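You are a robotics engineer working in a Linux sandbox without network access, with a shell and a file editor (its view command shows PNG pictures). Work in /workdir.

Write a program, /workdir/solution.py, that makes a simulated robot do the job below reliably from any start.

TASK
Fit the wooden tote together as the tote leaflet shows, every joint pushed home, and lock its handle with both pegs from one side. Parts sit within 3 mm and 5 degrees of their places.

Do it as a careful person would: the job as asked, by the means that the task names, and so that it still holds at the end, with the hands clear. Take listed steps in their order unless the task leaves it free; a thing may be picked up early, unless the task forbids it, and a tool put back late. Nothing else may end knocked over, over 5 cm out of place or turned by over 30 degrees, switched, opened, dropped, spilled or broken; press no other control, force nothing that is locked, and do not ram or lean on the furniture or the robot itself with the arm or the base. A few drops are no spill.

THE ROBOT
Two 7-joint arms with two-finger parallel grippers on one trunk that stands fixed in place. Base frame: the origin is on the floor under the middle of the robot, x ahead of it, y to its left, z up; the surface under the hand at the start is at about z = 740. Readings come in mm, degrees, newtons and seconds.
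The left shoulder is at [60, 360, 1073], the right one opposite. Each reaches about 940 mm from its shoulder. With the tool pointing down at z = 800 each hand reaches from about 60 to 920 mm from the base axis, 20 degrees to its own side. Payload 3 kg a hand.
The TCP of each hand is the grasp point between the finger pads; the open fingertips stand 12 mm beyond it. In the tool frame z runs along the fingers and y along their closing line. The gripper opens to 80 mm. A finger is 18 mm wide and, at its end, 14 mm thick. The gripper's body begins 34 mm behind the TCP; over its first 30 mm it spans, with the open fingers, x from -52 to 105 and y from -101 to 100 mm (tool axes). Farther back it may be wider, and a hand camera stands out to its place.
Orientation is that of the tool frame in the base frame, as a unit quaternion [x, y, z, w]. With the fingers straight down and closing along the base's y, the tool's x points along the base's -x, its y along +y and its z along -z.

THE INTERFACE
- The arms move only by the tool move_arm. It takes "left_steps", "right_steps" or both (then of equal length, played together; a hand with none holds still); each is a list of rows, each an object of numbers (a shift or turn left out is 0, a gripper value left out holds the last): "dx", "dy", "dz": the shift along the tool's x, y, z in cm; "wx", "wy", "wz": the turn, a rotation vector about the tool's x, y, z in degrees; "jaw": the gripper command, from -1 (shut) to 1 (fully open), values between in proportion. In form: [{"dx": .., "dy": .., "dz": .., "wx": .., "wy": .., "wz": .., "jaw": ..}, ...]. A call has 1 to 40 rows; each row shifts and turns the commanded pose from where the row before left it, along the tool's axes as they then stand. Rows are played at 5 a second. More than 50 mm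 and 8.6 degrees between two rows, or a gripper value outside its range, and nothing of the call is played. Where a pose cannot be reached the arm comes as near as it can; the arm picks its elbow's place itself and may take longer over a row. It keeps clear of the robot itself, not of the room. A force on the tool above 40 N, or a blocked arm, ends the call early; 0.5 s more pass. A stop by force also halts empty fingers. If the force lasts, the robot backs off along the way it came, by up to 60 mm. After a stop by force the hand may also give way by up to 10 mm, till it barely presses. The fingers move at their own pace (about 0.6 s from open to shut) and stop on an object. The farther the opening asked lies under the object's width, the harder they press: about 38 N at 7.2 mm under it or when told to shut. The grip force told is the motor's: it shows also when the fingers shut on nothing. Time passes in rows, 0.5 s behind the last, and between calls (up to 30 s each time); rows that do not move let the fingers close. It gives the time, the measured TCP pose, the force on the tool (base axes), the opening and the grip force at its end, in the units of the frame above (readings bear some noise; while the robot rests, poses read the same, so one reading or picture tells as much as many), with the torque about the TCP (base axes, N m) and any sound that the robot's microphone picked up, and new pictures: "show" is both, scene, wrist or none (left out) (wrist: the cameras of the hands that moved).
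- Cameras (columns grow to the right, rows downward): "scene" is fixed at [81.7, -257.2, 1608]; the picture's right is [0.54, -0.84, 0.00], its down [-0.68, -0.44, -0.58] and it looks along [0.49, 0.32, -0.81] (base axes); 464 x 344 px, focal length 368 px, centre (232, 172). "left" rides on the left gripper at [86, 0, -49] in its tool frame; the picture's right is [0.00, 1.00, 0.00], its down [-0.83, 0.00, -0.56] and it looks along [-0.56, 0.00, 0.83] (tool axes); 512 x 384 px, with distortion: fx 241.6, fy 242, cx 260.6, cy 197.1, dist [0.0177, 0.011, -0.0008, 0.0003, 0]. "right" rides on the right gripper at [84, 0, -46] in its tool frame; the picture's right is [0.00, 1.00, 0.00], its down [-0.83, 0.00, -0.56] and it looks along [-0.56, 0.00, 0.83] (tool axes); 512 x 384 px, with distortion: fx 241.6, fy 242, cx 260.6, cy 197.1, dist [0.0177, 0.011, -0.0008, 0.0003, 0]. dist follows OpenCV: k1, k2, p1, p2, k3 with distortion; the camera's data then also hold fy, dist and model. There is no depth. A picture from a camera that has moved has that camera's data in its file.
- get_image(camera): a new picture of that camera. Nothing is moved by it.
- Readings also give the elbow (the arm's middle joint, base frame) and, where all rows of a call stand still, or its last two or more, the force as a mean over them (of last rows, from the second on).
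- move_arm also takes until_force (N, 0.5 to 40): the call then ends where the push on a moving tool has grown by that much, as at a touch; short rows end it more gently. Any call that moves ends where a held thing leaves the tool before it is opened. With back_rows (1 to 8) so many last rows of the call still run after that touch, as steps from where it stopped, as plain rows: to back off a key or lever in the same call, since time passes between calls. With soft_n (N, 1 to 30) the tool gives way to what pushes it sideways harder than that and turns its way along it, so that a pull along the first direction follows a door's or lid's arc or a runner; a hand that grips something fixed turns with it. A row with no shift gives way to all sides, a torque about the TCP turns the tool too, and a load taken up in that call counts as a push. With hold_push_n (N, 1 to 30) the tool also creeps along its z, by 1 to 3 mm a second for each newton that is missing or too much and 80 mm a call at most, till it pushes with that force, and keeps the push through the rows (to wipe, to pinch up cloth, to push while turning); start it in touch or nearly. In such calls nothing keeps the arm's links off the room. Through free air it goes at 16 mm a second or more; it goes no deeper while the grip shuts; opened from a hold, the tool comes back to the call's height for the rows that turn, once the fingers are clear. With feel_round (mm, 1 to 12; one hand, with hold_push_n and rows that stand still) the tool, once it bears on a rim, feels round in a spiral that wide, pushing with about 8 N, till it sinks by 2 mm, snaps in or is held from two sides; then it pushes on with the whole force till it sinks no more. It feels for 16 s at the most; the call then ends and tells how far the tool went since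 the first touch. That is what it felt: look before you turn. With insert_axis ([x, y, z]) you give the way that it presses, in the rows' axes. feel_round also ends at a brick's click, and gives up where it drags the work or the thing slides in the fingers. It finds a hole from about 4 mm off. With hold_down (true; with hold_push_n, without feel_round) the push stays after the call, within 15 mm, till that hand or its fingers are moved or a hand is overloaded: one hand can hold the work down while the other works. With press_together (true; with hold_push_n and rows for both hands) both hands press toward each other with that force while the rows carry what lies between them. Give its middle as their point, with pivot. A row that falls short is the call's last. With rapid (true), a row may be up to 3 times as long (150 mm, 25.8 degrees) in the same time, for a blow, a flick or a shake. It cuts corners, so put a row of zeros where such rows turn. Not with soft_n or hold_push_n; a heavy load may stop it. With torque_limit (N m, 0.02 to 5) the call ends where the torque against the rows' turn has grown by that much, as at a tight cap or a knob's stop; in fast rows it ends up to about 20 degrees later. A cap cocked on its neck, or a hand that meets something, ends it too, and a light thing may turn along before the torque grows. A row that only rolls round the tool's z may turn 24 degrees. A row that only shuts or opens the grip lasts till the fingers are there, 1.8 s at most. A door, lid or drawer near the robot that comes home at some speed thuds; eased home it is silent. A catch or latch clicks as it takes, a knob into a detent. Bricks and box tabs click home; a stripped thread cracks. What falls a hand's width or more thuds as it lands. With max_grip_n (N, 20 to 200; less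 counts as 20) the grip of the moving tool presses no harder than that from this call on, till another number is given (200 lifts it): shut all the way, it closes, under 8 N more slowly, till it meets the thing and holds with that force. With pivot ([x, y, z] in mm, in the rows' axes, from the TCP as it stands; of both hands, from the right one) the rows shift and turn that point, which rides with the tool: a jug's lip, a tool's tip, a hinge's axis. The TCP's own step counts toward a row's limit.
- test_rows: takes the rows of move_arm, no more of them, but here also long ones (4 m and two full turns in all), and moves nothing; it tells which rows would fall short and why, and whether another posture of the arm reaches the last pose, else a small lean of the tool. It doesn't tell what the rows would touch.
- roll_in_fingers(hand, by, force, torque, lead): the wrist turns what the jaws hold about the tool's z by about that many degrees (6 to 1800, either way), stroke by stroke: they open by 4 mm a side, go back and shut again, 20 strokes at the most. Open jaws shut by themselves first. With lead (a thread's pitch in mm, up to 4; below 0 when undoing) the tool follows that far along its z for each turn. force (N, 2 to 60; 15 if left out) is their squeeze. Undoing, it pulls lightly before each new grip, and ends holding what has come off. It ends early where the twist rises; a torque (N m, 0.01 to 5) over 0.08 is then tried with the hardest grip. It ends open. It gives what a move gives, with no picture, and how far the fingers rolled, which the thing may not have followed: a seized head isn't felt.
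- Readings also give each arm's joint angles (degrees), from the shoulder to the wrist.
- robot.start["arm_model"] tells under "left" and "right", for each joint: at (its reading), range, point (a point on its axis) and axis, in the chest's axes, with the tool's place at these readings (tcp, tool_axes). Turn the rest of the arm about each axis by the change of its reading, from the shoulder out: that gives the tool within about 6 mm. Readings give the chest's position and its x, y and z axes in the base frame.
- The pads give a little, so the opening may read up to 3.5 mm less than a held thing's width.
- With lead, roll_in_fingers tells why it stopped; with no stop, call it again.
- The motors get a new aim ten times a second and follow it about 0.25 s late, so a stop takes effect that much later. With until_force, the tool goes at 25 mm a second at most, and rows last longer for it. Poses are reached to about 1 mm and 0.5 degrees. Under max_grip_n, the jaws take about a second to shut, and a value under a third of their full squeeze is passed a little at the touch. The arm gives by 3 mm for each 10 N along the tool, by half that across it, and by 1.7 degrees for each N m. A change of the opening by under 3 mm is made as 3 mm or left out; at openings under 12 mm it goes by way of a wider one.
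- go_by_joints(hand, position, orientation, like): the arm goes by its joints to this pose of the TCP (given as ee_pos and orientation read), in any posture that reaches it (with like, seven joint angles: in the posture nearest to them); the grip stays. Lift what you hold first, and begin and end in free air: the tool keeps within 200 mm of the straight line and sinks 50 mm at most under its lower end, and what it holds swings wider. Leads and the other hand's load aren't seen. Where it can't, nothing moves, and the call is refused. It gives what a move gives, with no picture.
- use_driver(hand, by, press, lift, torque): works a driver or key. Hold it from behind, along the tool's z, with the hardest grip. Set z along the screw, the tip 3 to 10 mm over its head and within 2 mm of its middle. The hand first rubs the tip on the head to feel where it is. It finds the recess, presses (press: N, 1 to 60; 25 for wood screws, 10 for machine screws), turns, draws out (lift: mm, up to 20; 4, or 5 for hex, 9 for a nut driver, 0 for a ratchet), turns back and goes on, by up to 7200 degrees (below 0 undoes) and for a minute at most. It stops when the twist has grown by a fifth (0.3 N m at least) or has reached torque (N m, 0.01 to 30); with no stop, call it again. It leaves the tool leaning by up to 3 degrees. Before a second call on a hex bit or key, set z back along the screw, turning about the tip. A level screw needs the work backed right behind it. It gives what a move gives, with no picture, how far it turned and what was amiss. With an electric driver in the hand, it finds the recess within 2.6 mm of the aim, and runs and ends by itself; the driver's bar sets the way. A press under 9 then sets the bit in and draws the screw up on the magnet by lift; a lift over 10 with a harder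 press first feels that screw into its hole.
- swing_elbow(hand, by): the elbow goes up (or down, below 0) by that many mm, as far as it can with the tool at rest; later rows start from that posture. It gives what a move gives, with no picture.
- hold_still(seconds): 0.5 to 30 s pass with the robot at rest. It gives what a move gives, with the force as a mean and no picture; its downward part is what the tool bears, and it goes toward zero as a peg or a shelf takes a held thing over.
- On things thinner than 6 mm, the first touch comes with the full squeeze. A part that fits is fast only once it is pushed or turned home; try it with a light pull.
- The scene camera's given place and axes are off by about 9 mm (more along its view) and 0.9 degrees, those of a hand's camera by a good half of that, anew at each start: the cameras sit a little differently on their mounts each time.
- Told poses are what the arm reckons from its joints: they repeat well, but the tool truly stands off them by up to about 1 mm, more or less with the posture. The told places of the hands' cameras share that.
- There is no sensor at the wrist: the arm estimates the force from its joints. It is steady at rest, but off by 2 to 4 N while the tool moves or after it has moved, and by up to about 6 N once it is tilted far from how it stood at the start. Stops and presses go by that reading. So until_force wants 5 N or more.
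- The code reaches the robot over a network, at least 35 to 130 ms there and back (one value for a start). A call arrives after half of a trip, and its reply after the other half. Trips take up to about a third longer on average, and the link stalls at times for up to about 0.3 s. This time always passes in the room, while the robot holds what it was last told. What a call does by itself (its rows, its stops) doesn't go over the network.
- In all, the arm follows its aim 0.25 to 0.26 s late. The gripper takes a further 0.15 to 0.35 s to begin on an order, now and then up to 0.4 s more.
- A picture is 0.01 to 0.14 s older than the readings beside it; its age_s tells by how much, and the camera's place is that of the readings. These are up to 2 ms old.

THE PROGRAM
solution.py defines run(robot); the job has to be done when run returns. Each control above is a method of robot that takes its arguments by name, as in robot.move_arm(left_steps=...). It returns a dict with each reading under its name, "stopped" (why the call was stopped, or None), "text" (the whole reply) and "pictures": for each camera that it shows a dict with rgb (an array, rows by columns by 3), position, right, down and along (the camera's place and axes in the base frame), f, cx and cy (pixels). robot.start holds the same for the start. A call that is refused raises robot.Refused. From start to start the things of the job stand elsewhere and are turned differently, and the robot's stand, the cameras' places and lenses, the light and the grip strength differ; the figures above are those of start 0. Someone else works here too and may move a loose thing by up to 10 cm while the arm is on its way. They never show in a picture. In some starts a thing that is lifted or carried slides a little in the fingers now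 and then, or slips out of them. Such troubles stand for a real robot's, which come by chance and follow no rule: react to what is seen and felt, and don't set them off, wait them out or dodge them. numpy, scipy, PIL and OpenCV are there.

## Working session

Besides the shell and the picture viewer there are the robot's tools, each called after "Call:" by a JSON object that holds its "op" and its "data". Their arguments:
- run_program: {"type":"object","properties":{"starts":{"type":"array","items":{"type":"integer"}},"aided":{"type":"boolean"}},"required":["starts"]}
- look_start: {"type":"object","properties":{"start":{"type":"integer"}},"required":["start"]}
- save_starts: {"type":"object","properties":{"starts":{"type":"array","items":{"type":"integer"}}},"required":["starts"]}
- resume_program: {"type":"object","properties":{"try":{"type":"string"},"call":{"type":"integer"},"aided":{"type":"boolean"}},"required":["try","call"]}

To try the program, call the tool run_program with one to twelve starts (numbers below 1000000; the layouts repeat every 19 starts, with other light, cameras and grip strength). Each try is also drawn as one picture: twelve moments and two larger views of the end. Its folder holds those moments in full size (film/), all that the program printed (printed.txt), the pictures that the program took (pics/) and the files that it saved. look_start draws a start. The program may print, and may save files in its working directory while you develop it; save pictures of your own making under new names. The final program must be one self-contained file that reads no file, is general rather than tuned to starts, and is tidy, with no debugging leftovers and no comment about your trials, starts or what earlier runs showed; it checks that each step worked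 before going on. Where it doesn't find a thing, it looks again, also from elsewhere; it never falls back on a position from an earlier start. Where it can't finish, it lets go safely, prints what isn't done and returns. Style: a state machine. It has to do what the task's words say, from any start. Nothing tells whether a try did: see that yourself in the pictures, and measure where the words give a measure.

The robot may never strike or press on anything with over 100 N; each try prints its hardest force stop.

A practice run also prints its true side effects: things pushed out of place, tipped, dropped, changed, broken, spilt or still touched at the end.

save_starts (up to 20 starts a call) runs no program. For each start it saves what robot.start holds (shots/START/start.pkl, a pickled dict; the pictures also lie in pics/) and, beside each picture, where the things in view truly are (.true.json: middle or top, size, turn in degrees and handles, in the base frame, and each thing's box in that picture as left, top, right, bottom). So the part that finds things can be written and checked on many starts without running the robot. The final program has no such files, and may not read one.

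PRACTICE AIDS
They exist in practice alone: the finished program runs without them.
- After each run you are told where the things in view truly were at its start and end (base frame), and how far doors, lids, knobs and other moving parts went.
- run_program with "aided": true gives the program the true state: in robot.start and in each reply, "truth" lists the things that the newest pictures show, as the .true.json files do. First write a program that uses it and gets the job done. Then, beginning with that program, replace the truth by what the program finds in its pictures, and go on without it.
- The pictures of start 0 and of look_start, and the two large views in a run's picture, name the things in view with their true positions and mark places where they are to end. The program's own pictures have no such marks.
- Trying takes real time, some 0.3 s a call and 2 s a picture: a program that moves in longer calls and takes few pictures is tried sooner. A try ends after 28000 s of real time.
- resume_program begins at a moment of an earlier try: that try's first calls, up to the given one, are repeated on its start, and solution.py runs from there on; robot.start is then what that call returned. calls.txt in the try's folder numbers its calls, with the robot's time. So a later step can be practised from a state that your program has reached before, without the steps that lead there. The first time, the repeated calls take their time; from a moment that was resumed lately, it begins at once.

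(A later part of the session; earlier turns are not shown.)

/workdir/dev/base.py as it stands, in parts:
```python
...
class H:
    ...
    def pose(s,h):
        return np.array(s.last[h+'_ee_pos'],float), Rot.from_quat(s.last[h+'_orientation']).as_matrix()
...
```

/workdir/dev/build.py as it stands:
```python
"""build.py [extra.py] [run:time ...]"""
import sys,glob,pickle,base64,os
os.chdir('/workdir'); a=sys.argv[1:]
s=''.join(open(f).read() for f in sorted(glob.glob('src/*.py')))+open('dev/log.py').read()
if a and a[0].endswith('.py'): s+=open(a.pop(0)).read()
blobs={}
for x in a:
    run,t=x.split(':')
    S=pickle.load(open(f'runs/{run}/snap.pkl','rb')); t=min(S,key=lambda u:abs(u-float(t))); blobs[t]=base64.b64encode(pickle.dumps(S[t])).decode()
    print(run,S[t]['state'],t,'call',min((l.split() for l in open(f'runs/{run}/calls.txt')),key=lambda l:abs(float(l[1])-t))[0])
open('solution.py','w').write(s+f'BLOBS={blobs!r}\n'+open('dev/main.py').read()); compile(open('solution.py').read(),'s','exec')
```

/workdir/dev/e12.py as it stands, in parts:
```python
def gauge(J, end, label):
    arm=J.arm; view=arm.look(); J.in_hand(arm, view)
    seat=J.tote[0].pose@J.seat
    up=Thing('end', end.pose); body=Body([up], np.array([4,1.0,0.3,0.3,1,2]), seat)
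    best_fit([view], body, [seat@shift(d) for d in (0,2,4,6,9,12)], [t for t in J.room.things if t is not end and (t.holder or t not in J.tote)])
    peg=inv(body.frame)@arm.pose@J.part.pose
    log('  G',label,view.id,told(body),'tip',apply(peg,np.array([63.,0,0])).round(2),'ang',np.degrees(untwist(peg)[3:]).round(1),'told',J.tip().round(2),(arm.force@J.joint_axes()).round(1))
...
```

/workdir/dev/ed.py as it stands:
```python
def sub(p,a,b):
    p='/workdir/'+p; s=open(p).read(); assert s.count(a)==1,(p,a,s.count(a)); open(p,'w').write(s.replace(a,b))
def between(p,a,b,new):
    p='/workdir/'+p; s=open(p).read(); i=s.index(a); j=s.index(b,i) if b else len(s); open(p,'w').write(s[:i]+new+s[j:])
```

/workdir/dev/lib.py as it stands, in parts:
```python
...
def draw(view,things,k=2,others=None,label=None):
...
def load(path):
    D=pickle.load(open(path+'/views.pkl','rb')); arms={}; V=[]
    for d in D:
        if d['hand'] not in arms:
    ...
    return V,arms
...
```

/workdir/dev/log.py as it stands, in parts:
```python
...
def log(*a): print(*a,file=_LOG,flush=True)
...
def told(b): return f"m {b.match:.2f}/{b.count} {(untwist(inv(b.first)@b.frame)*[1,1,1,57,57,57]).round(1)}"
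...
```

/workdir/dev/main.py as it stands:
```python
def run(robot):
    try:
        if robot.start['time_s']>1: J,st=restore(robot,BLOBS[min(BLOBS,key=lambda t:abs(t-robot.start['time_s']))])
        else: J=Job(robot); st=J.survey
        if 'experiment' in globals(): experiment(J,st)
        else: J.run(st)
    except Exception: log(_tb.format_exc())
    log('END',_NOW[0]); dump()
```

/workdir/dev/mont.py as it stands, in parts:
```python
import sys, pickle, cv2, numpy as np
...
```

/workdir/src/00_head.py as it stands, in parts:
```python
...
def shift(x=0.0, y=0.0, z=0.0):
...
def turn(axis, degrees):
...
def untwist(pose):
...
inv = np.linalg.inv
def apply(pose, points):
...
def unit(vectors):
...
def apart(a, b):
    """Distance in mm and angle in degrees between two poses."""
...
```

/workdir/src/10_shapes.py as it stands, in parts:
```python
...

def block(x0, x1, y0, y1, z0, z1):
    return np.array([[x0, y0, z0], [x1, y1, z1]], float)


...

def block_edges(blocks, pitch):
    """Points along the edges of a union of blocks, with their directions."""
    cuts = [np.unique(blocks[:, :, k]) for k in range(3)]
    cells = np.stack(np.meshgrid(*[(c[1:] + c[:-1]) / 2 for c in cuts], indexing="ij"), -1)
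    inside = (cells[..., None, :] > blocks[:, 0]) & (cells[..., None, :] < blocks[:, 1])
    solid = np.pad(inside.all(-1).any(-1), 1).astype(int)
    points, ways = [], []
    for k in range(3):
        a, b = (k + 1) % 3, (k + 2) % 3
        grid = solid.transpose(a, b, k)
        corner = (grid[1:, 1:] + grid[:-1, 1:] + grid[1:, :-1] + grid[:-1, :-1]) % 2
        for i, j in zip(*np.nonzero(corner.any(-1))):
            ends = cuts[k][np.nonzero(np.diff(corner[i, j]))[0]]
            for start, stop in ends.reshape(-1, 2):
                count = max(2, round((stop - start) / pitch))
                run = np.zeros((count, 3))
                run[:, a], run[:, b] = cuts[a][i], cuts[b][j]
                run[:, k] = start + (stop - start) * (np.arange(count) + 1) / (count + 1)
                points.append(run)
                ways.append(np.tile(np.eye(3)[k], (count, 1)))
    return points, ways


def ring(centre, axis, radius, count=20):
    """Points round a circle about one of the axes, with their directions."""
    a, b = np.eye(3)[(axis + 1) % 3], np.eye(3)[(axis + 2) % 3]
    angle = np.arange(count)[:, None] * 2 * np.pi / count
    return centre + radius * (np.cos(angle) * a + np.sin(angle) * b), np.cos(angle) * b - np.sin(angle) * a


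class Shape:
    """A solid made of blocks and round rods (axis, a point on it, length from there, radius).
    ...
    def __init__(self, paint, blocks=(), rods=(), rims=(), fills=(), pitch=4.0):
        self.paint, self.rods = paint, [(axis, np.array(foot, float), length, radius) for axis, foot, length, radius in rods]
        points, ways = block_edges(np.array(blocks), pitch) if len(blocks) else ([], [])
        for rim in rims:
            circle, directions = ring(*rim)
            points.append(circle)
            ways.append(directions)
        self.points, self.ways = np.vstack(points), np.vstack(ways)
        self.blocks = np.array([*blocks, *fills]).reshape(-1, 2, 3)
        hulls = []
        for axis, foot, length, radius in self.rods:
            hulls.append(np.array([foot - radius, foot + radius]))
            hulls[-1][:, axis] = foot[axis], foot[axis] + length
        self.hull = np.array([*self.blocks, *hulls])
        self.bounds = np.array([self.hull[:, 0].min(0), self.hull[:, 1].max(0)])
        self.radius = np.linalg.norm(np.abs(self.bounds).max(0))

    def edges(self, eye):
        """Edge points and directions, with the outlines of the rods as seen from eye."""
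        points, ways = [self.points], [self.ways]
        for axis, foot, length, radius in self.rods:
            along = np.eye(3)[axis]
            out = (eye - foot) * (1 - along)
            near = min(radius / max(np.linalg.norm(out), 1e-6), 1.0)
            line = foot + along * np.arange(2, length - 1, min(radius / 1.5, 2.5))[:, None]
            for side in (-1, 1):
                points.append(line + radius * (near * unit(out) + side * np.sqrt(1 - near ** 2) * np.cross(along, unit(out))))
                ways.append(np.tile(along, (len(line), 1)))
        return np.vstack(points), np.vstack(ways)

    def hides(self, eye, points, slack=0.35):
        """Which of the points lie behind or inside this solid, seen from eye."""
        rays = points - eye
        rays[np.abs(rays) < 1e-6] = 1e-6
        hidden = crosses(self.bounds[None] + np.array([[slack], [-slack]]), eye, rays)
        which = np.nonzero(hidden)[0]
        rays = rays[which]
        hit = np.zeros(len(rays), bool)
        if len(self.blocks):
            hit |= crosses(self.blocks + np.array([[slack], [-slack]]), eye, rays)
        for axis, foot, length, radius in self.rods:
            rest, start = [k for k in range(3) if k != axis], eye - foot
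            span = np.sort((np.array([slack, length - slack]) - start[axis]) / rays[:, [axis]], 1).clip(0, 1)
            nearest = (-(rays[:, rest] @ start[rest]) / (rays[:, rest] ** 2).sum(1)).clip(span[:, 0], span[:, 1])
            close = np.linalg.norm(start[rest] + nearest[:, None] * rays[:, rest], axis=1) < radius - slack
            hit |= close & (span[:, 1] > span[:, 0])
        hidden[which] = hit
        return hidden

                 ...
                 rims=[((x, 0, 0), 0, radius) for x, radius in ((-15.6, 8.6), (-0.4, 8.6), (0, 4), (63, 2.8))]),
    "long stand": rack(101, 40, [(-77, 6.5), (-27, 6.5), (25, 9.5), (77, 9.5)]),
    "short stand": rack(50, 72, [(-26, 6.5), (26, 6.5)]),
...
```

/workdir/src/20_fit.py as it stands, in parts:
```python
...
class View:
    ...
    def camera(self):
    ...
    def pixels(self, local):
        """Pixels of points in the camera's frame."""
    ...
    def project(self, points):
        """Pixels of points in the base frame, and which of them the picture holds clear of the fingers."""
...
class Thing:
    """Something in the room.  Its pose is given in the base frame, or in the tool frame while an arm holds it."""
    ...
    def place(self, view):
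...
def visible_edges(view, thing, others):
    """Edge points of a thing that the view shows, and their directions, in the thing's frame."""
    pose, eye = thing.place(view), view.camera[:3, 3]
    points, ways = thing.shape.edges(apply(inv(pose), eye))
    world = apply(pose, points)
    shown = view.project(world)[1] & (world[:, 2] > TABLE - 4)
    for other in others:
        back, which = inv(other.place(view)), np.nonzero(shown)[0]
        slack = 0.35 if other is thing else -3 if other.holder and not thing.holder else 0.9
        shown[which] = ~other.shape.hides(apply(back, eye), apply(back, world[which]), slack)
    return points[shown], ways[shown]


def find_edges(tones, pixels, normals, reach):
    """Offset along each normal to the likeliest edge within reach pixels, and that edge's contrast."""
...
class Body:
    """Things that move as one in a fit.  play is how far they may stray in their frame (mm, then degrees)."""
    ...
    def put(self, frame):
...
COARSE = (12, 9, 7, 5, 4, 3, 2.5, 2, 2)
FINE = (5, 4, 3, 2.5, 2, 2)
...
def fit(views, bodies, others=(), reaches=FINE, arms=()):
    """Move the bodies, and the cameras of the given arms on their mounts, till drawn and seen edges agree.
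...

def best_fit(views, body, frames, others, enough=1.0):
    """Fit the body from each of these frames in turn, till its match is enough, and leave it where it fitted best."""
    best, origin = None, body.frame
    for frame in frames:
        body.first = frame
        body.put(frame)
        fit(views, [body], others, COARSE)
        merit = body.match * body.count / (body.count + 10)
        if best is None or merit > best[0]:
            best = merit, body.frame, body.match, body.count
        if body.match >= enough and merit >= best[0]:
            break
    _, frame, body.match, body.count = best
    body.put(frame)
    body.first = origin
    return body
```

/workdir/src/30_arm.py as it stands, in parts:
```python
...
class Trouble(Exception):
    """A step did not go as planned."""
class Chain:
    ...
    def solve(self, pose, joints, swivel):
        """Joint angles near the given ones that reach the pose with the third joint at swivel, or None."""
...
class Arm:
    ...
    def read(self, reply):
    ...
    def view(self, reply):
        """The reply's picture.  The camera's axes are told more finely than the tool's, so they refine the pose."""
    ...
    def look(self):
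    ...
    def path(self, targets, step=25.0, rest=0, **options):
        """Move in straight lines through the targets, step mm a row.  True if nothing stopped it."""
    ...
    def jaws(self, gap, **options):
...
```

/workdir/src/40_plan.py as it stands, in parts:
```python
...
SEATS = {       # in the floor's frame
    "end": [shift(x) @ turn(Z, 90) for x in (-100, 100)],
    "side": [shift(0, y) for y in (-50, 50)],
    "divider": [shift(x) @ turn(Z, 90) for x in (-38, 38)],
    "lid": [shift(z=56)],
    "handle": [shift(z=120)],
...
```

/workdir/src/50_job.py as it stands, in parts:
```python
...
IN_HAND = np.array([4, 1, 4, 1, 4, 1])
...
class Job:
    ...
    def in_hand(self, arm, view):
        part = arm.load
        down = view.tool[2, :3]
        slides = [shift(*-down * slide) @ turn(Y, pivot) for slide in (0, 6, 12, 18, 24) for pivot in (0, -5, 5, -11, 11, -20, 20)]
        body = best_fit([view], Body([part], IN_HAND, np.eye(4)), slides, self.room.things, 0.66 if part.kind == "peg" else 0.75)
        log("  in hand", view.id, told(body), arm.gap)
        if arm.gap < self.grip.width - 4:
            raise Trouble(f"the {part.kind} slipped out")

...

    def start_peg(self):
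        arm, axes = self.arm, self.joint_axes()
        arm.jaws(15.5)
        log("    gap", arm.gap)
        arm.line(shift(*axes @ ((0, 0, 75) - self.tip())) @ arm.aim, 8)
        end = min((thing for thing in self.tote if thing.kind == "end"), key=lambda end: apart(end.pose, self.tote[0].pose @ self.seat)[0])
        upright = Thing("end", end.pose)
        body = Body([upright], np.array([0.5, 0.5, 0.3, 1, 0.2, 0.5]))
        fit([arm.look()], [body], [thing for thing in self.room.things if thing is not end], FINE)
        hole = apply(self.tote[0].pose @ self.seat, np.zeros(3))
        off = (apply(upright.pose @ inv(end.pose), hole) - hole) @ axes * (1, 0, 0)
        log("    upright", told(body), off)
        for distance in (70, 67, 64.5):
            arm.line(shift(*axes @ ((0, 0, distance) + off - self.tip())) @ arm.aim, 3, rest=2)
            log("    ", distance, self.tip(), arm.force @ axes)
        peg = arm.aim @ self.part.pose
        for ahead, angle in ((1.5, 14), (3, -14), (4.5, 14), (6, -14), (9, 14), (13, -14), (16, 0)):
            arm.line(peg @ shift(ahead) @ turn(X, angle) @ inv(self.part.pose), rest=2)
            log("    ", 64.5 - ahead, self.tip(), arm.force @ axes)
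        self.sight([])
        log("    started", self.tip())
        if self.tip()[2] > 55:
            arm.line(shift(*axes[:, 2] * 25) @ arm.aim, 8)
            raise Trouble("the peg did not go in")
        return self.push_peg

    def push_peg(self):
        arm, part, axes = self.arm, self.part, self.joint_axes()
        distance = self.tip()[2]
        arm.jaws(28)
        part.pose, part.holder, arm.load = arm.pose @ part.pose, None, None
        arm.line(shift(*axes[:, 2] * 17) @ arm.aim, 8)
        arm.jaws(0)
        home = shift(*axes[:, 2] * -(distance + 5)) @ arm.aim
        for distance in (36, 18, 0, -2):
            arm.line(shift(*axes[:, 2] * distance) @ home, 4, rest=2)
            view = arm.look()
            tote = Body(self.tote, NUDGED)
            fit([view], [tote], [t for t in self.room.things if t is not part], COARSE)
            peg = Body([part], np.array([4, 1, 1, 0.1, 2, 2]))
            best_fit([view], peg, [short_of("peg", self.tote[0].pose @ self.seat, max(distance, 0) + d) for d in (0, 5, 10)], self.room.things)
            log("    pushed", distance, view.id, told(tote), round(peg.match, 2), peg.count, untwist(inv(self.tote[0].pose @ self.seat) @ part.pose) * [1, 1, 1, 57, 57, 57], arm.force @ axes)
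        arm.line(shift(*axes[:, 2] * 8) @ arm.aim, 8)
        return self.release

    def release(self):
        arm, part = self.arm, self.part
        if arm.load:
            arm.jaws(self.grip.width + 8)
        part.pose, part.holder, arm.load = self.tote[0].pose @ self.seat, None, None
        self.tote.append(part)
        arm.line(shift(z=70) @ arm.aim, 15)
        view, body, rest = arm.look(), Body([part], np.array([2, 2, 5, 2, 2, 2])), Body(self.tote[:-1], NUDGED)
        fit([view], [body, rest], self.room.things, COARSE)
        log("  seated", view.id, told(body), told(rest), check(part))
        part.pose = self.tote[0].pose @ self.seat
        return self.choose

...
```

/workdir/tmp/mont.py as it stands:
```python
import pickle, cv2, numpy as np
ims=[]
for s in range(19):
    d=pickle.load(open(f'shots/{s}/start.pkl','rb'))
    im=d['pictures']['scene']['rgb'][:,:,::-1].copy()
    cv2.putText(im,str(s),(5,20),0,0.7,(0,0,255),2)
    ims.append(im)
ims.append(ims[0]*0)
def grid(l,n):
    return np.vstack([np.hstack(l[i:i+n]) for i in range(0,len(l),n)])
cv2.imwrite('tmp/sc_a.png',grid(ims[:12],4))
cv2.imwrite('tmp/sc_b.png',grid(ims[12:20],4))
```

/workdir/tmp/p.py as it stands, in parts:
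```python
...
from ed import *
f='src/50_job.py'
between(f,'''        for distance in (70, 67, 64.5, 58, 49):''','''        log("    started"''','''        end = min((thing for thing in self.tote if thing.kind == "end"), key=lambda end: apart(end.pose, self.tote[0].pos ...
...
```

```bash
cd /workdir; cp -r src tmp/src_bak1; cat > dev/p1.py <<'EOF'
from ed import *
f='/workdir/src/10_shapes.py'
between(f,'def block_edges','def ring','''def block_edges(blocks, pitch):
    """Points along the edges of a union of blocks, their directions, and the way out at those that are convex."""
    cuts = [np.unique(blocks[:, :, k]) for k in range(3)]
    cells = np.stack(np.meshgrid(*[(c[1:] + c[:-1]) / 2 for c in cuts], indexing="ij"), -1)
    inside = (cells[..., None, :] > blocks[:, 0]) & (cells[..., None, :] < blocks[:, 1])
    solid = np.pad(inside.all(-1).any(-1), 1).astype(int)
    points, ways, outs = [], [], []
    for k in range(3):
        a, b = (k + 1) % 3, (k + 2) % 3
        grid = solid.transpose(a, b, k)
        code = grid[:-1, :-1] + 2 * grid[1:, :-1] + 4 * grid[:-1, 1:] + 8 * grid[1:, 1:]
        code *= np.isin(code, (1, 2, 4, 8, 7, 11, 13, 14))
        for i, j in zip(*np.nonzero(code.any(-1))):
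            for first, last in itertools.pairwise(np.nonzero(np.diff(code[i, j]))[0]):
                if code[i, j, last]:
                    count = max(2, round((cuts[k][last] - cuts[k][first]) / pitch))
                    run, out = np.zeros((2, count, 3))
                    run[:, a], run[:, b], run[:, k] = cuts[a][i], cuts[b][j], np.linspace(*cuts[k][[first, last]], count + 2)[1:-1]
                    out[:, [a, b]] = {1: (1, 1), 2: (-1, 1), 4: (1, -1), 8: (-1, -1)}.get(code[i, j, last], 0)
                    points.append(run)
                    ways.append(np.tile(np.eye(3)[k], (count, 1)))
                    outs.append(out)
    return points, ways, outs


''')
sub(f,'''        points, ways = block_edges(np.array(blocks), pitch) if len(blocks) else ([], [])
''','''        points, ways, outs = block_edges(np.array(blocks), pitch) if len(blocks) else ([], [], [])
''')
sub(f,'''            ways.append(directions)
        self.points, self.ways = np.vstack(points), np.vstack(ways)
''','''            ways.append(directions)
            outs.append(0 * circle)
        self.points, self.ways, self.outs = np.vstack(points), np.vstack(ways), np.vstack(outs)
''')
between(f,'    def edges(self, eye):','    def hides','''    def edges(self, eye):
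        """Edge points and directions, with the outlines of the rods, and the shift that rounding gives each, seen from eye."""
        facing = unit((eye - self.points) * self.outs)
        crest = np.where(facing.min(1, keepdims=True) < 0, np.abs(np.cross(self.ways, facing)), 0.707)
        points, ways = [self.points], [self.ways]
        for axis, foot, length, radius in self.rods:
            along = np.eye(3)[axis]
            out = (eye - foot) * (1 - along)
            near = min(radius / max(np.linalg.norm(out), 1e-6), 1.0)
            line = foot + along * np.arange(2, length - 1, min(radius / 1.5, 2.5))[:, None]
            for side in (-1, 1):
                points.append(line + radius * (near * unit(out) + side * np.sqrt(1 - near ** 2) * np.cross(along, unit(out))))
                ways.append(np.tile(along, (len(line), 1)))
        points, ways = np.vstack(points), np.vstack(ways)
        return points, ways, np.pad(ROUNDING * (crest - 1) * self.outs, ((0, len(points) - len(crest)), (0, 0)))

''')
sub(f,'def block(x0','ROUNDING = 1.0      # radius of the edges\n\n\ndef block(x0')
f='/workdir/src/20_fit.py'
sub(f,'    points, ways = thing.shape.edges(','    points, ways, rounding = thing.shape.edges(')
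sub(f,'    return points[shown], ways[shown]','    return (points + rounding)[shown], ways[shown]')
EOF
cd dev; cat ed.py; python p1.py; cat > t9.py <<'EOF'
import lib; from lib import *
def resid(views,things,others):
    out={}
    for v in views:
        for t in things:
            P,W=visible_edges(v,t,others)
            if not len(P): continue
            T=t.place(v); uv=v.project(apply(T,P))[0]; al=v.project(apply(T,P+W))[0]-uv
            off,c=find_edges(v.tones,uv,unit(al)[:,::-1]*(-1,1),2.5)
            out.setdefault(t.kind,[]).extend(off[c>5])
    return {k:np.array(x) for k,x in out.items()}
for run in ('019_start0','019_start2','019_start7','019_start10'):
    V,A=load('/workdir/runs/'+run)
    L=open(f'/workdir/runs/{run}/log.txt').read()
    import re
    ids=[int(x) for x in re.findall(r'in hand (\d+).*\n  tote',L)]
    for rho in (0,0.6,1.0,1.5,2.0):
        lib.ROUNDING=rho; R={}; zs=[]
        for i in ids[:-6]:
            v=V[i]; v.arm.mount=v.d['mount']; T=[Thing(k,p) for k,p in v.d['things']]
            fl=T[0]; held=[t for t in T if apart(t.pose,v.tool)[0]<135 and t.pose[2,3]>770 and abs((inv(fl.pose)@t.pose)[2,3])>1]
            tote=[t for t in T if t is fl or (t.kind in SEATS and any(np.abs(inv(fl.pose)@t.pose-s@turn(Z,f)).max()<0.01 for s in SEATS[t.kind] for f in (0,180)))]
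            b=Body(tote,np.array([5,5,3,.3,.3,3])); fit([v],[b],T,COARSE); zs.append(fl.pose[2,3]-758)
            for k,x in resid([v],tote,T).items(): R.setdefault(k,[]).extend(x)
        print(run,rho,{k:(len(x),round(float(np.mean(np.abs(x)<0.4)),3)) for k,x in R.items()},'z',np.round([np.mean(zs),np.std(zs)],2))
EOF
time python t9.py
```

```text
def sub(p,a,b):
    p='/workdir/'+p; s=open(p).read(); assert s.count(a)==1,(p,a,s.count(a)); open(p,'w').write(s.replace(a,b))
def between(p,a,b,new):
    p='/workdir/'+p; s=open(p).read(); i=s.index(a); j=s.index(b,i) if b else len(s); open(p,'w').write(s[:i]+new+s[j:])
019_start0 0 {'floor': (1269, 0.709), 'end': (2923, 0.505), 'side': (2161, 0.611), 'divider': (537, 0.415)} z [0.43 0.37]
019_start0 0.6 {'floor': (1269, 0.709), 'end': (2923, 0.505), 'side': (2161, 0.611), 'divider': (537, 0.415)} z [0.43 0.37]
019_start0 1.0 {'floor': (1269, 0.709), 'end': (2923, 0.505), 'side': (2161, 0.611), 'divider': (537, 0.415)} z [0.43 0.37]
019_start0 1.5 {'floor': (1269, 0.709), 'end': (2923, 0.505), 'side': (2161, 0.611), 'divider': (537, 0.415)} z [0.43 0.37]
019_start0 2.0 {'floor': (1269, 0.709), 'end': (2923, 0.505), 'side': (2161, 0.611), 'divider': (537, 0.415)} z [0.43 0.37]
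019_start2 0 {'floor': (1475, 0.64), 'end': (2523, 0.559), 'side': (1899, 0.656), 'divider': (112, 0.839)} z [0.17 0.57]
019_start2 0.6 {'floor': (1475, 0.64), 'end': (2523, 0.559), 'side': (1899, 0.656), 'divider': (112, 0.839)} z [0.17 0.57]
019_start2 1.0 {'floor': (1475, 0.64), 'end': (2523, 0.559), 'side': (1899, 0.656), 'divider': (112, 0.839)} z [0.17 0.57]
019_start2 1.5 {'floor': (1475, 0.64), 'end': (2523, 0.559), 'side': (1899, 0.656), 'divider': (112, 0.839)} z [0.17 0.57]
019_start2 2.0 {'floor': (1475, 0.64), 'end': (2523, 0.559), 'side': (1899, 0.656), 'divider': (112, 0.839)} z [0.17 0.57]
019_start7 0 {'floor': (1354, 0.721), 'end': (3346, 0.418), 'side': (2690, 0.642), 'divider': (643, 0.675)} z [-0.49  0.45]
019_start7 0.6 {'floor': (1354, 0.721), 'end': (3346, 0.418), 'side': (2690, 0.642), 'divider': (643, 0.675)} z [-0.49  0.45]
019_start7 1.0 {'floor': (1354, 0.721), 'end': (3346, 0.418), 'side': (2690, 0.642), 'divider': (643, 0.675)} z [-0.49  0.45]
019_start7 1.5 {'floor': (1354, 0.721), 'end': (3346, 0.418), 'side': (2690, 0.642), 'divider': (643, 0.675)} z [-0.49  0.45]
019_start7 2.0 {'floor': (1354, 0.721), 'end': (3346, 0.418), 'side': (2690, 0.642), 'divider': (643, 0.675)} z [-0.49  0.45]
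019_start10 0 {'floor': (1317, 0.737), 'end': (1955, 0.516), 'side': (1452, 0.567)} z [-0.14  0.67]
019_start10 0.6 {'floor': (1317, 0.737), 'end': (1955, 0.516), 'side': (1452, 0.567)} z [-0.14  0.67]
019_start10 1.0 {'floor': (1317, 0.737), 'end': (1955, 0.516), 'side': (1452, 0.567)} z [-0.14  0.67]
019_start10 1.5 {'floor': (1317, 0.737), 'end': (1955, 0.516), 'side': (1452, 0.567)} z [-0.14  0.67]
019_start10 2.0 {'floor': (1317, 0.737), 'end': (1955, 0.516), 'side': (1452, 0.567)} z [-0.14  0.67]Traceback (most recent call last):
  File "/workdir/dev/p1.py", line 3, in <module>
    between(f,'def block_edges','def ring','''def block_edges(blocks, pitch):
    ~~~~~~~^^^^^^^^^^^^^^^^^^^^^^^^^^^^^^^^^^^^^^^^^^^^^^^^^^^^^^^^^^^^^^^^^^
        """Points along the edges of a union of blocks, their directions, and the way out at those that are convex."""
        ^^^^^^^^^^^^^^^^^^^^^^^^^^^^^^^^^^^^^^^^^^^^^^^^^^^^^^^^^^^^^^^^^^^^^^^^^^^^^^^^^^^^^^^^^^^^^^^^^^^^^^^^^^^^^^
    ...<22 lines>...
    
    
    ''')
    ^^^^
  File "/workdir/dev/ed.py", line 4, in between
    p='/workdir/'+p; s=open(p).read(); i=s.index(a); j=s.index(b,i) if b else len(s); open(p,'w').write(s[:i]+new+s[j:])
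                       ~~~~^^^
FileNotFoundError: [Errno 2] No such file or directory: '/workdir//workdir/src/10_shapes.py'

real	0m17.317s
user	0m17.243s
sys	0m0.168s
```

```bash
cd /workdir/dev; sed -i "s#'/workdir/src#'src#" p1.py; python p1.py; time python t9.py
```

```text
019_start0 0 {'floor': (1269, 0.709), 'end': (2923, 0.505), 'side': (2161, 0.611), 'divider': (537, 0.415)} z [0.43 0.37]
019_start0 0.6 {'floor': (1271, 0.733), 'end': (2908, 0.521), 'side': (2153, 0.667), 'divider': (539, 0.553)} z [0.77 0.32]
019_start0 1.0 {'floor': (1276, 0.714), 'end': (2886, 0.482), 'side': (2153, 0.619), 'divider': (539, 0.596)} z [0.98 0.27]
019_start0 1.5 {'floor': (1270, 0.698), 'end': (2874, 0.423), 'side': (2151, 0.51), 'divider': (532, 0.551)} z [1.22 0.26]
019_start0 2.0 {'floor': (1272, 0.686), 'end': (2859, 0.361), 'side': (2136, 0.406), 'divider': (528, 0.46)} z [1.43 0.35]
019_start2 0 {'floor': (1475, 0.64), 'end': (2523, 0.559), 'side': (1899, 0.656), 'divider': (112, 0.839)} z [0.17 0.57]
019_start2 0.6 {'floor': (1477, 0.609), 'end': (2510, 0.53), 'side': (1894, 0.658), 'divider': (113, 0.841)} z [0.54 0.56]
019_start2 1.0 {'floor': (1478, 0.567), 'end': (2499, 0.469), 'side': (1898, 0.604), 'divider': (112, 0.759)} z [0.81 0.61]
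019_start2 1.5 {'floor': (1509, 0.542), 'end': (2445, 0.386), 'side': (1895, 0.487), 'divider': (112, 0.607)} z [1.17 0.69]
019_start2 2.0 {'floor': (1500, 0.548), 'end': (2387, 0.341), 'side': (1894, 0.355), 'divider': (111, 0.324)} z [1.46 0.74]
019_start7 0 {'floor': (1354, 0.721), 'end': (3346, 0.418), 'side': (2690, 0.642), 'divider': (643, 0.675)} z [-0.49  0.45]
019_start7 0.6 {'floor': (1352, 0.714), 'end': (3334, 0.478), 'side': (2683, 0.695), 'divider': (640, 0.727)} z [-0.18  0.47]
019_start7 1.0 {'floor': (1349, 0.703), 'end': (3333, 0.467), 'side': (2680, 0.664), 'divider': (632, 0.668)} z [0.01 0.52]
019_start7 1.5 {'floor': (1340, 0.69), 'end': (3330, 0.394), 'side': (2679, 0.533), 'divider': (629, 0.521)} z [0.22 0.61]
019_start7 2.0 {'floor': (1345, 0.665), 'end': (3315, 0.33), 'side': (2673, 0.382), 'divider': (626, 0.367)} z [0.41 0.72]
019_start10 0 {'floor': (1317, 0.737), 'end': (1955, 0.516), 'side': (1452, 0.567)} z [-0.14  0.67]
019_start10 0.6 {'floor': (1320, 0.717), 'end': (1947, 0.508), 'side': (1447, 0.615)} z [0.2  0.68]
019_start10 1.0 {'floor': (1321, 0.699), 'end': (1931, 0.446), 'side': (1434, 0.596)} z [0.41 0.7 ]
019_start10 1.5 {'floor': (1320, 0.702), 'end': (1913, 0.364), 'side': (1418, 0.51)} z [0.64 0.62]
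019_start10 2.0 {'floor': (1320, 0.667), 'end': (1889, 0.311), 'side': (1395, 0.418)} z [0.85 0.52]
real	0m18.212s
user	0m18.256s
sys	0m0.104s
```

```bash
cd /workdir/dev; cat > t10.py <<'EOF'
import lib,re,sys; from lib import *
lib.ROUNDING=float(sys.argv[1]); kinds=sys.argv[2:]
N={}; Q=[]
for run in ('019_start0','019_start2','019_start7','019_start10','019_start4'):
    V,A=load('/workdir/runs/'+run)
    for v in V[8:]:
        v.arm.mount=v.d['mount']; T=[Thing(k,p) for k,p in v.d['things']]
        for t in T:
            if t.kind not in kinds or np.linalg.norm(t.pose[:3,3]-v.camera[:3,3])>290: continue
            if len(visible_edges(v,t,T)[0])<60: continue
            b=Body([t],np.array([2,2,2,1,1,1])); fit([v],[b],T,FINE)
            if b.match<0.7 or b.count<60: continue
            ro=lib.ROUNDING; P,W=visible_edges(v,t,T); lib.ROUNDING=0; P0,_=visible_edges(v,t,T); lib.ROUNDING=ro
            pr=lambda X_: v.project(apply(t.pose,X_))[0]
            uv=pr(P); n=unit(pr(P+W)-uv)[:,::-1]*(-1,1); off,c=find_edges(v.tones,uv,n,3)
            Jm=np.stack([((pr(P+0.1*e)-uv)*n).sum(1)*10 for e in np.eye(3)],1)
            Q.extend(np.abs(off[c>5]))
            for p,w,j,o,cc in zip(P0,W,Jm,off,c):
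                if cc<5 or np.abs(w).max()<0.9999 or abs(o)>2.5: continue
                k=int(np.abs(w).argmax()); s=np.where(p<0,-1,1)*[1,1,1]; s[2]=1
                key=(t.kind,'xyz'[k],tuple(float(round(abs(p[i]) if i<2 else p[i],1)) if i!=k else None for i in range(3)))
                N.setdefault(key,[]).append(np.r_[j*s,o])
print('share',np.mean(np.array(Q)<0.3).round(3),len(Q))
for key in sorted(N,key=str):
    M=np.array(N[key])
    if len(M)<60: continue
    w=np.ones(len(M))
    for _ in range(6):
        H=(M[:,:3].T*w)@M[:,:3]+np.eye(3)*5; x=np.linalg.solve(H,(M[:,:3].T*w)@M[:,3]); r=M[:,3]-M[:,:3]@x; w=1/(1+(r/.4)**2)
    print(key,len(M),x.round(2),'rms',np.median(np.abs(r)).round(2))
EOF
python t10.py 0.6 end; for r in 0 0.3 0.6 1.0; do python t10.py $r end side divider | head -1; done
```

```text
share 0.551 43590
('end', 'x', (None, 9.0, -17.0)) 853 [-0.   -0.01 -0.19] rms 0.16
('end', 'x', (None, 9.0, 0.0)) 2392 [ 0.   -0.05 -0.06] rms 0.14
('end', 'x', (None, 9.0, 105.0)) 1312 [-0.   -0.01  0.04] rms 0.2
('end', 'x', (None, 9.0, 135.0)) 1768 [0.   0.05 0.03] rms 0.19
('end', 'x', (None, 9.0, 28.0)) 642 [ 0.   -0.07 -0.09] rms 0.24
('end', 'x', (None, 9.0, 56.0)) 3472 [0.   0.13 0.05] rms 0.18
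('end', 'y', (30.0, None, 135.0)) 646 [ 0.01  0.   -0.93] rms 0.24
('end', 'y', (30.0, None, 56.0)) 121 [ 0.02 -0.   -0.06] rms 0.47
('end', 'y', (43.6, None, 56.0)) 1312 [-0.17  0.   -0.69] rms 0.22
('end', 'y', (56.4, None, 28.0)) 714 [-0.27 -0.   -0.02] rms 0.3
('end', 'y', (56.4, None, 56.0)) 1314 [ 0.2  -0.    0.21] rms 0.76
('end', 'y', (70.0, None, 56.0)) 1341 [ 0.02 -0.    0.07] rms 0.12
('end', 'y', (9.4, None, 105.0)) 987 [ 0.05  0.   -0.05] rms 0.53
('end', 'y', (9.4, None, 115.4)) 236 [-0.08  0.    0.12] rms 0.59
('end', 'y', (9.4, None, 124.6)) 226 [ 0.06 -0.   -0.55] rms 0.52
('end', 'y', (9.4, None, 135.0)) 565 [-0.34 -0.   -0.46] rms 0.66
('end', 'z', (25.0, 9.0, None)) 640 [ 0.01 -0.04  0.  ] rms 0.14
('end', 'z', (30.0, 9.0, None)) 6202 [ 0.02  0.03 -0.  ] rms 0.13
('end', 'z', (43.6, 9.0, None)) 2326 [0.01 0.04 0.  ] rms 0.2
('end', 'z', (56.4, 9.0, None)) 2950 [-0.07 -0.   -0.  ] rms 0.24
('end', 'z', (70.0, 9.0, None)) 4465 [ 0.01  0.02 -0.  ] rms 0.12
('end', 'z', (9.4, 4.6, None)) 481 [-0.01 -0.29  0.  ] rms 0.57
('end', 'z', (9.4, 9.0, None)) 3905 [-0.06 -0.01 -0.  ] rms 0.31
share 0.591 88882
share 0.607 89675
share 0.595 89731
share 0.545 89698
```

```bash
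cd /workdir; cp tmp/src_bak1/10_shapes.py tmp/src_bak1/20_fit.py src/; cd dev; cat > p2.py <<'EOF'
from ed import *
between('src/20_fit.py','def best_fit',None,'''def edginess(view, body, frames, others):
    """For each of these frames of the body, the mean contrast across its drawn edges."""
    total, count = np.zeros(len(frames)), 10
    for thing, seat in zip(body.things, body.seats):
        points, ways = visible_edges(view, thing, others)
        if len(points):
            poses = inv(view.camera) @ thing.place(view) @ inv(thing.pose) @ np.array(frames) @ seat
            first, second = [view.pixels((np.c_[at, np.ones(len(at))] @ poses[:, :3].transpose(0, 2, 1)).reshape(-1, 3)) for at in (points, points + ways)]
            normals = 1.5 * unit(second - first)[:, ::-1] * (-1, 1)
            sides = [cv2.remap(view.tones, at.reshape(len(frames), -1, 2).astype(np.float32), None, cv2.INTER_LINEAR, borderMode=cv2.BORDER_REPLICATE)
                     for at in (first - normals, first + normals)]
            total += np.tanh(np.linalg.norm(sides[0] - sides[1], axis=2) / 20).sum(1)
            count += len(points)
    return total / count


def best_fit(views, body, frames, others, tries=3, reaches=COARSE):
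    """Fit the body from the likeliest few of these frames, and leave it where it fitted best."""
    best, origin = None, body.frame
    for k in np.argsort(-sum(edginess(view, body, frames, others) for view in views))[:tries]:
        body.first = frames[k]
        body.put(frames[k])
        fit(views, [body], others, reaches)
        merit = body.match * body.count / (body.count + 10)
        if best is None or merit > best[0]:
            best = merit, body.frame, body.match, body.count
    _, frame, body.match, body.count = best
    body.put(frame)
    body.first = origin
    return body


''')
sub('src/10_shapes.py','''    "long stand"''','''    "fork": Shape("pine", [block(0, 20.6, -9, 9, -15, 15), block(0, 60, -9, 9, -60, -15), block(39.4, 60, -9, 9, -15, 15)],
                  rims=[((0, 0, 0), 0, 4.5)], pitch=1.5),
    "long stand"''')
EOF
python p2.py; cat > t11.py <<'EOF'
from lib import *
ims=[]
for run,ids in (('029_start2',range(5,30)),('030_start2',range(5,10))):
    V,A=load('/workdir/runs/'+run)
    for i in ids:
        v=V[i]; v.arm.mount=v.d['mount']; v.arm.pose=v.tool; T=[Thing(k,p) for k,p in v.d['things']]; fl=T[0]
        peg=max((t for t in T if t.kind=='peg'),key=lambda t:t.pose[2,3]); seat=min((fl.pose@s for s in SEATS['peg']),key=lambda s:apart(s,peg.pose)[0])
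        peg.pose,peg.holder=inv(v.tool)@peg.pose,v.arm
        fit([v],[Body([peg],np.array([1,1,1,1,2,1]),np.eye(4))],[],FINE)
        fork=Thing('fork',seat); b=Body([fork],np.array([1,1,1,0.3,1,2])); t0=time.time()
        oth=[peg]+[t for t in T if t.kind in('handle','side')]
        best_fit([v],b,[seat@shift(x,y) for x in np.arange(-3,14,.3) for y in np.arange(-3,3.1,.3)],oth,2,FINE)
        tip=apply(inv(fork.pose)@peg.place(v),np.array([63.,0,0])); told=apply(inv(seat)@peg.place(v),np.array([63.,0,0]))
        print(run[:3],i,f'{b.match:.2f}/{b.count}',(untwist(inv(seat)@b.frame)*[1,1,1,57,57,57]).round(1),'tip',tip.round(2),'told z',told[2].round(1),f'{time.time()-t0:.2f}')
        if (run[:3],i) in (('029',6),('029',9),('029',13),('029',24),('029',29),('030',8)): ims.append(draw(v,[fork,peg],2,oth,f'{run} {i}')[:400,250:850])
cv2.imwrite('../tmp/m.png',grid(ims,3))
EOF
python t11.py
```

```text
029 5 0.37/30 [-2.1 -0.9 -0.3  0.   0.1  0.2] tip [-3.93  1.02  0.67] told z 0.4 0.05
029 6 0.67/34 [-3.4 -0.5 -2.   0.   0.2 -0.1] tip [-1.18  1.04  4.45] told z 2.4 0.05
029 7 0.97/34 [ 2.1 -1.2 -0.9 -0.   0.2  0.1] tip [-0.54  0.74  4.23] told z 3.3 0.05
029 8 0.97/34 [ 4.  -0.4 -0.4  0.   0.2  0.5] tip [0.04 1.02 3.26] told z 2.9 0.06
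029 9 0.97/34 [ 7.4 -1.  -0.3  0.   0.1  1. ] tip [-0.1   1.21  3.52] told z 3.3 0.06
029 10 0.91/46 [ 4.3 -2.1  0.2 -0.   0.9  1.3] tip [-10.65   1.86   2.96] told z 3.3 0.05
029 11 0.31/30 [-1.  -1.7 -0.5 -0.   0.   0.2] tip [-3.08  1.48  2.09] told z 1.6 0.05
029 12 0.32/32 [ 2.8  3.  -0.   0.   0.   0.3] tip [-1.34 -2.2   0.56] told z 0.5 0.05
029 13 0.97/34 [ 4.3 -1.1 -0.7  0.   0.2  0.5] tip [-0.21  1.22  2.73] told z 2.0 0.06
029 14 0.94/34 [ 7.1 -2.  -0.3  0.   0.2  1.1] tip [-0.04  1.3   1.77] told z 1.5 0.06
029 15 0.60/22 [2.4 1.  0.  0.  0.  1.1] tip [-8.1  -0.61  1.01] told z 1.0 0.05
029 16 0.30/29 [-0.9 -2.2  0.1 -0.  -0.   0.1] tip [-3.4   3.44  0.15] told z 0.2 0.05
029 17 0.69/33 [ 3.6 -1.9  0.3  0.   0.1  0.1] tip [-0.89  3.33 -0.37] told z -0.1 0.04
029 18 0.45/33 [ 3.9  1.3 -0.   0.   0.   0.2] tip [-0.1  -0.26  0.48] told z 0.4 0.05
029 19 0.71/34 [ 7.5 -2.1 -1.  -0.  -0.1 -0.1] tip [-0.44  3.17  0.66] told z -0.4 0.06
029 20 0.59/22 [ 3.   0.9 -0.   0.   0.   0.9] tip [-8.31  0.05  0.5 ] told z 0.5 0.05
029 21 0.53/31 [-1.5 -1.5 -0.  -0.   0.1  0.3] tip [-2.28  1.09 -0.68] told z -0.7 0.05
029 22 0.70/33 [ 2.6 -1.3  0.   0.   0.   0.3] tip [-0.77  1.19 -1.09] told z -1.0 0.04
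029 23 0.75/36 [ 3.2 -1.5 -0.4  0.   0.3 -0.1] tip [ 1.85  1.   -2.11] told z -2.5 0.05
029 24 0.83/36 [ 4.3 -0.1  0.3 -0.  -0.1  0.2] tip [ 2.02  0.14 -2.03] told z -1.7 0.07
029 25 0.71/25 [ 0.4 -0.8  0.5  0.  -0.1  0.1] tip [-7.    0.48 -1.47] told z -1.0 0.05
029 26 0.49/31 [-2.2 -2.1 -0.3  0.   0.   0.1] tip [-2.69  2.21 -0.86] told z -1.2 0.05
029 27 0.37/36 [ 3.1  2.8 -0.1  0.   0.1 -0.2] tip [-1.15 -3.51  0.93] told z 0.9 0.05
029 28 0.38/34 [ 4.   3.2 -0.2 -0.   0.1  0.1] tip [-0.55 -3.19  0.17] told z -0.0 0.04
029 29 0.97/37 [ 4.9 -0.7 -1.3 -0.   0.4  0.5] tip [ 3.26  0.35 -0.78] told z -2.1 0.06
030 5 0.31/28 [-2.4 -1.5  0.2 -0.  -0.1  0.1] tip [-4.04  1.69  0.01] told z 0.2 0.04
030 6 0.62/32 [-3.5 -1.5 -1.6  0.   0.1 -0.2] tip [-1.27  2.62 -1.1 ] told z -2.7 0.05
030 7 0.66/32 [ 1.7 -1.5 -0.1  0.   0.1  0. ] tip [-0.96  3.22 -2.95] told z -3.0 0.05
030 8 0.95/32 [ 5.3 -1.6 -0.5  0.   0.1  0.6] tip [-0.33  3.11 -1.76] told z -2.3 0.05
030 9 0.97/30 [11.2 -3.  -0.6  0.   0.   2.2] tip [-0.12  4.19 -2.44] told z -3.0 0.04
```

View /workdir/tmp/m.png

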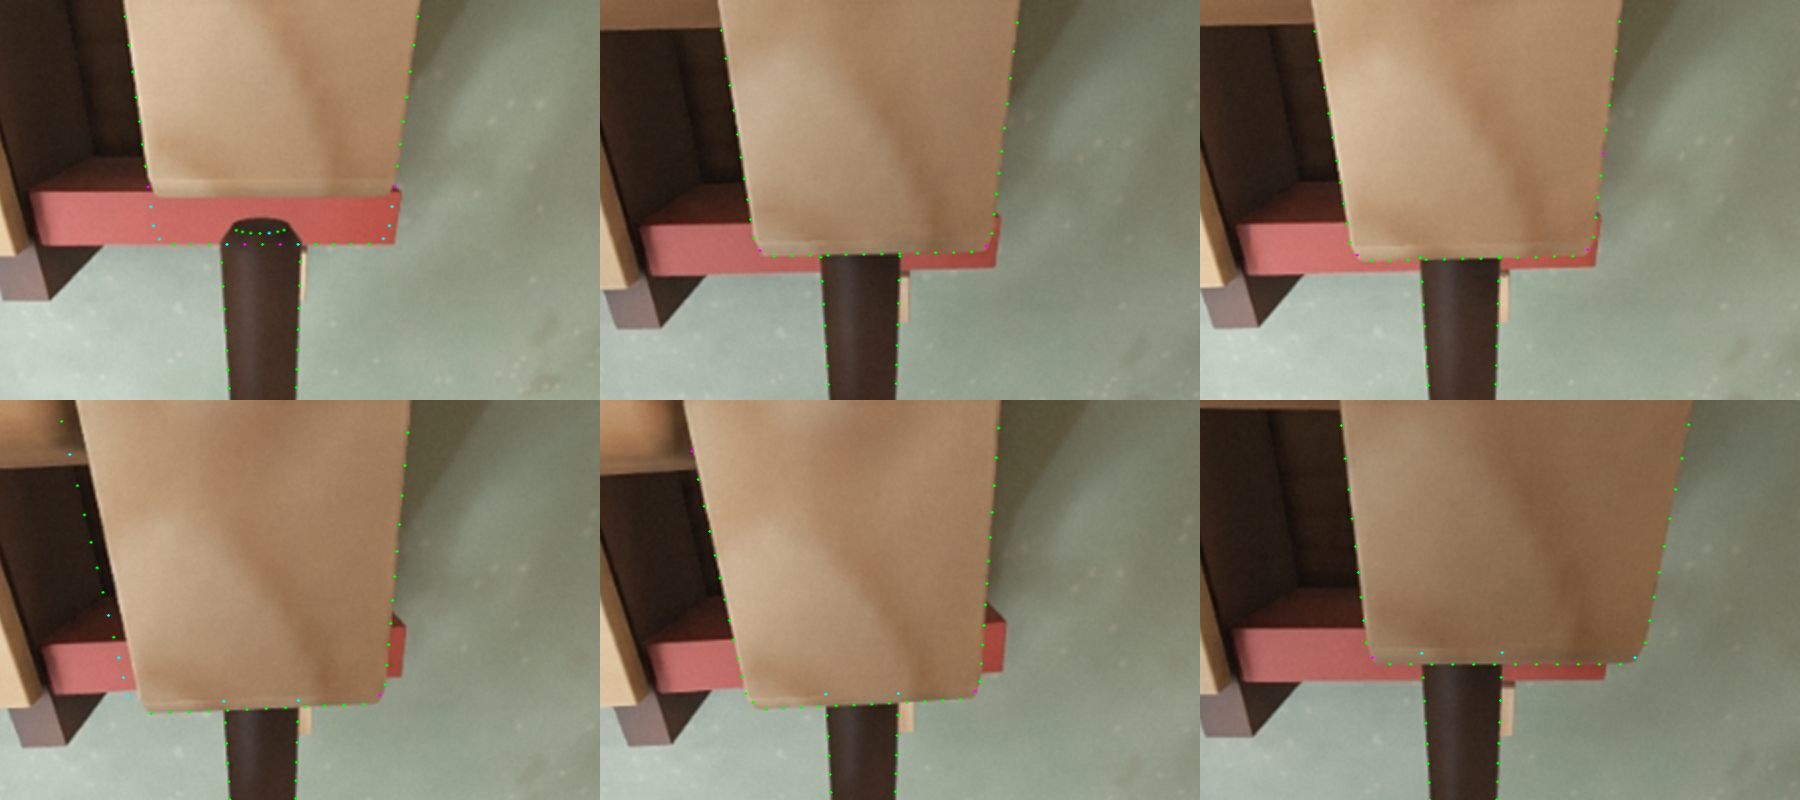

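```bash
cd /workdir/dev; cat > p3.py <<'EOF'
from ed import *
f='src/50_job.py'
sub(f,'''self.room.things, 0.66 if part.kind == "peg" else 0.75)''','''self.room.things)''')
sub(f,'''[shift(*-down * slide) @ turn(Y, pivot) for slide in (0, 6, 12, 18, 24) for pivot in (0, -5, 5, -11, 11, -20, 20)]''',
'''[shift(*-down * slide) @ turn(Y, pivot) for slide in range(0, 26, 2) for pivot in np.arange(-24, 25, 1.5)]''')
sub(f,'''body = best_fit([view], Body([part], IN_HAND, np.eye(4)), slides, self.room.things)
''','''body = Body([part], IN_HAND, np.eye(4))
        fit([view], [body], self.room.things, COARSE)
        if body.match < 0.75:
            best_fit([view], body, slides, self.room.things)
''')
between(f,'    def start_peg','    def release','''    def gauge(self, fork, travel):
        """Look at the fork, which may have been pushed by up to travel mm, and find where it stands."""
        view, body = self.arm.look(), Body([fork], np.array([1, 1, 1, 0.3, 1, 2]))
        frames = [fork.pose @ shift(x, y, z) for x in np.arange(-1.5 - travel / 2, travel + 1.5, 0.4) for y in np.arange(-2, 2.1, 0.4) for z in (-0.8, 0, 0.8)]
        best_fit([view], body, frames, [self.part, *[thing for thing in self.tote if thing.kind in ("side", "handle")]], 4, FINE)
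        if self.arm.load:
            fit([view], [Body([self.part], np.array([1, 0.5, 1, 0.5, 2, 0.5]), np.eye(4))], [fork], FINE)
        log("    fork", view.id, told(body))
        return view

    def start_peg(self):
        arm, seat = self.arm, self.tote[0].pose @ self.seat
        fork, line = Thing("fork", seat), arm.aim @ self.part.pose @ shift(63)
        held = self.part.pose

        def advance(*depths, travel=0):
            """Move the tip along the line to these depths; gives where it then stands from the hole's mouth."""
            depth = apply(inv(fork.pose), line[:3, 3])[0]
            arm.path([shift(*seat[:3, 0] * (stop - depth)) @ line @ shift(-63) @ inv(held) for stop in depths], 4)
            self.gauge(fork, travel)
            tip = apply(arm.pose @ self.part.pose, 63 * X)
            tip = np.r_[apply(inv(fork.pose), tip)[:2], tip[2] - seat[2, 3]]
            log("    tip", depths, tip, np.degrees(untwist(inv(seat) @ arm.pose @ self.part.pose)[3:]), arm.force @ seat[:3, :3])
            return tip

        for rise in (0, -1.3, 1.3, -2.6, 2.6, -3.9):
            for _ in range(4):
                miss = (advance(-12, -2, travel=2) - (0, 0, rise)) * (0, 1, 1)
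                if np.linalg.norm(miss) < 0.5:
                    break
                line = shift(*seat[:3, :3] @ miss * -0.8) @ line
            depth = -2
            for stop in (4, 9, 16):
                before, depth = depth, advance(stop, travel=stop - depth)[0]
                if depth < 0.8 or depth < before + 2:
                    break
            else:
                self.seat_now = fork
                return self.push_peg
        raise Trouble("the peg did not go in")

    def push_peg(self):
        arm, part, fork = self.arm, self.part, self.seat_now
        way = fork.pose[:3, 0] * (1, 1, 0)
        arm.jaws(28)
        part.pose, part.holder, arm.load = arm.pose @ part.pose, None, None
        out = -apply(inv(fork.pose), part.pose[:3, 3])[0]
        arm.line(shift(*way * -17) @ arm.aim, 8)
        arm.jaws(0)
        home = shift(*way * (out + 5)) @ arm.aim
        for stop in (40, 30, 18, 8, 0, -2):
            arm.line(shift(*way * -stop) @ home, 4)
            part.pose = fork.pose @ shift(-max(stop, 0))
            view = self.gauge(fork, 10)
            peg = Body([part], np.array([4, 1, 1, 0.1, 2, 2]))
            best_fit([view], peg, [fork.pose @ shift(-max(stop, 0) - d) for d in np.arange(-3, 12, 0.5)], [fork])
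            log("    pushed", stop, round(peg.match, 2), peg.count, untwist(inv(fork.pose) @ part.pose) * [1, 1, 1, 57, 57, 57], arm.force @ fork.pose[:3, :3])
        arm.line(shift(*way * -8) @ arm.aim, 8)
        return self.release

''')
EOF
python p3.py; cd ..; python dev/build.py 025_start2:486.7
```

```text
025_start2 fetch 486.7 call 326
```

Call:
{"op": "resume_program", "data": {"try": "runs/025_start2", "call": 326}}

```text
start 2: the program ran to its end; ended at 829 s after 252 calls; force stops 0; side effects: tote peg2 is still touched; picture: runs/031_start2/film.png
truly, at the start (base frame, mm): tote floor middle [440.0, 216.0, 749.0], turned 27.0 degrees; tote end middle [607.0, 651.0, 819.0], turned -21.0 degrees; tote side middle [644.0, -5.0, 788.0], turned -88.0 degrees; tote divider middle [570.0, 554.0, 788.0], turned -21.0 degrees; locking peg middle [496.0, 10.0, 760.0], turned 74.0 degrees; tote end middle [589.0, 603.0, 819.0], turned -21.0 degrees; tote side middle [696.0, -4.0, 788.0], turned -88.0 degrees; tote divider middle [552.0, 508.0, 788.0], turned -21.0 degrees; locking peg middle [482.0, -37.0, 760.0], turned 74.0 degrees; tote lid middle [736.0, 364.0, 756.0], turned -28.0 degrees; tote handle middle [761.0, 24.0, 755.0], turned -93.0 degrees; wing nut middle [559.0, -280.0, 752.0], turned 110.0 degrees; round spacer middle [632.0, -285.0, 750.0], turned 90.0 degrees; round spacer middle [702.0, -285.0, 750.0], turned 90.0 degrees; peg rest middle [492.0, -15.0, 750.0], turned -106.0 degrees; wing nut middle [559.0, -355.0, 752.0], turned 110.0 degrees
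truly, at the end (base frame, mm): tote floor middle [439.0, 216.0, 749.0], turned 27.0 degrees; tote end middle [351.0, 170.0, 817.0], turned 117.0 degrees; tote side middle [463.0, 172.0, 786.0], turned 27.0 degrees; tote divider middle [406.0, 199.0, 786.0], turned -62.0 degrees; locking peg middle [497.0, 11.0, 760.0], turned 73.0 degrees; tote end middle [528.0, 263.0, 817.0], turned 117.0 degrees; tote side middle [416.0, 261.0, 786.0], turned -153.0 degrees; tote divider middle [474.0, 234.0, 786.0], turned -63.0 degrees; locking peg middle [562.0, 196.0, 875.0], turned -153.0 degrees; tote lid middle [439.0, 216.0, 824.0], turned 27.0 degrees; tote handle middle [440.0, 216.0, 878.0], turned 27.0 degrees; short board stand middle [670.0, -4.0, 758.0], turned 2.0 degrees; peg rest middle [492.0, -14.0, 750.0], turned -107.0 degrees; tote leaflet middle [943.0, 276.0, 873.0], turned -90.0 degrees; long board stand middle [580.0, 580.0, 758.0], turned -111.0 degrees
```

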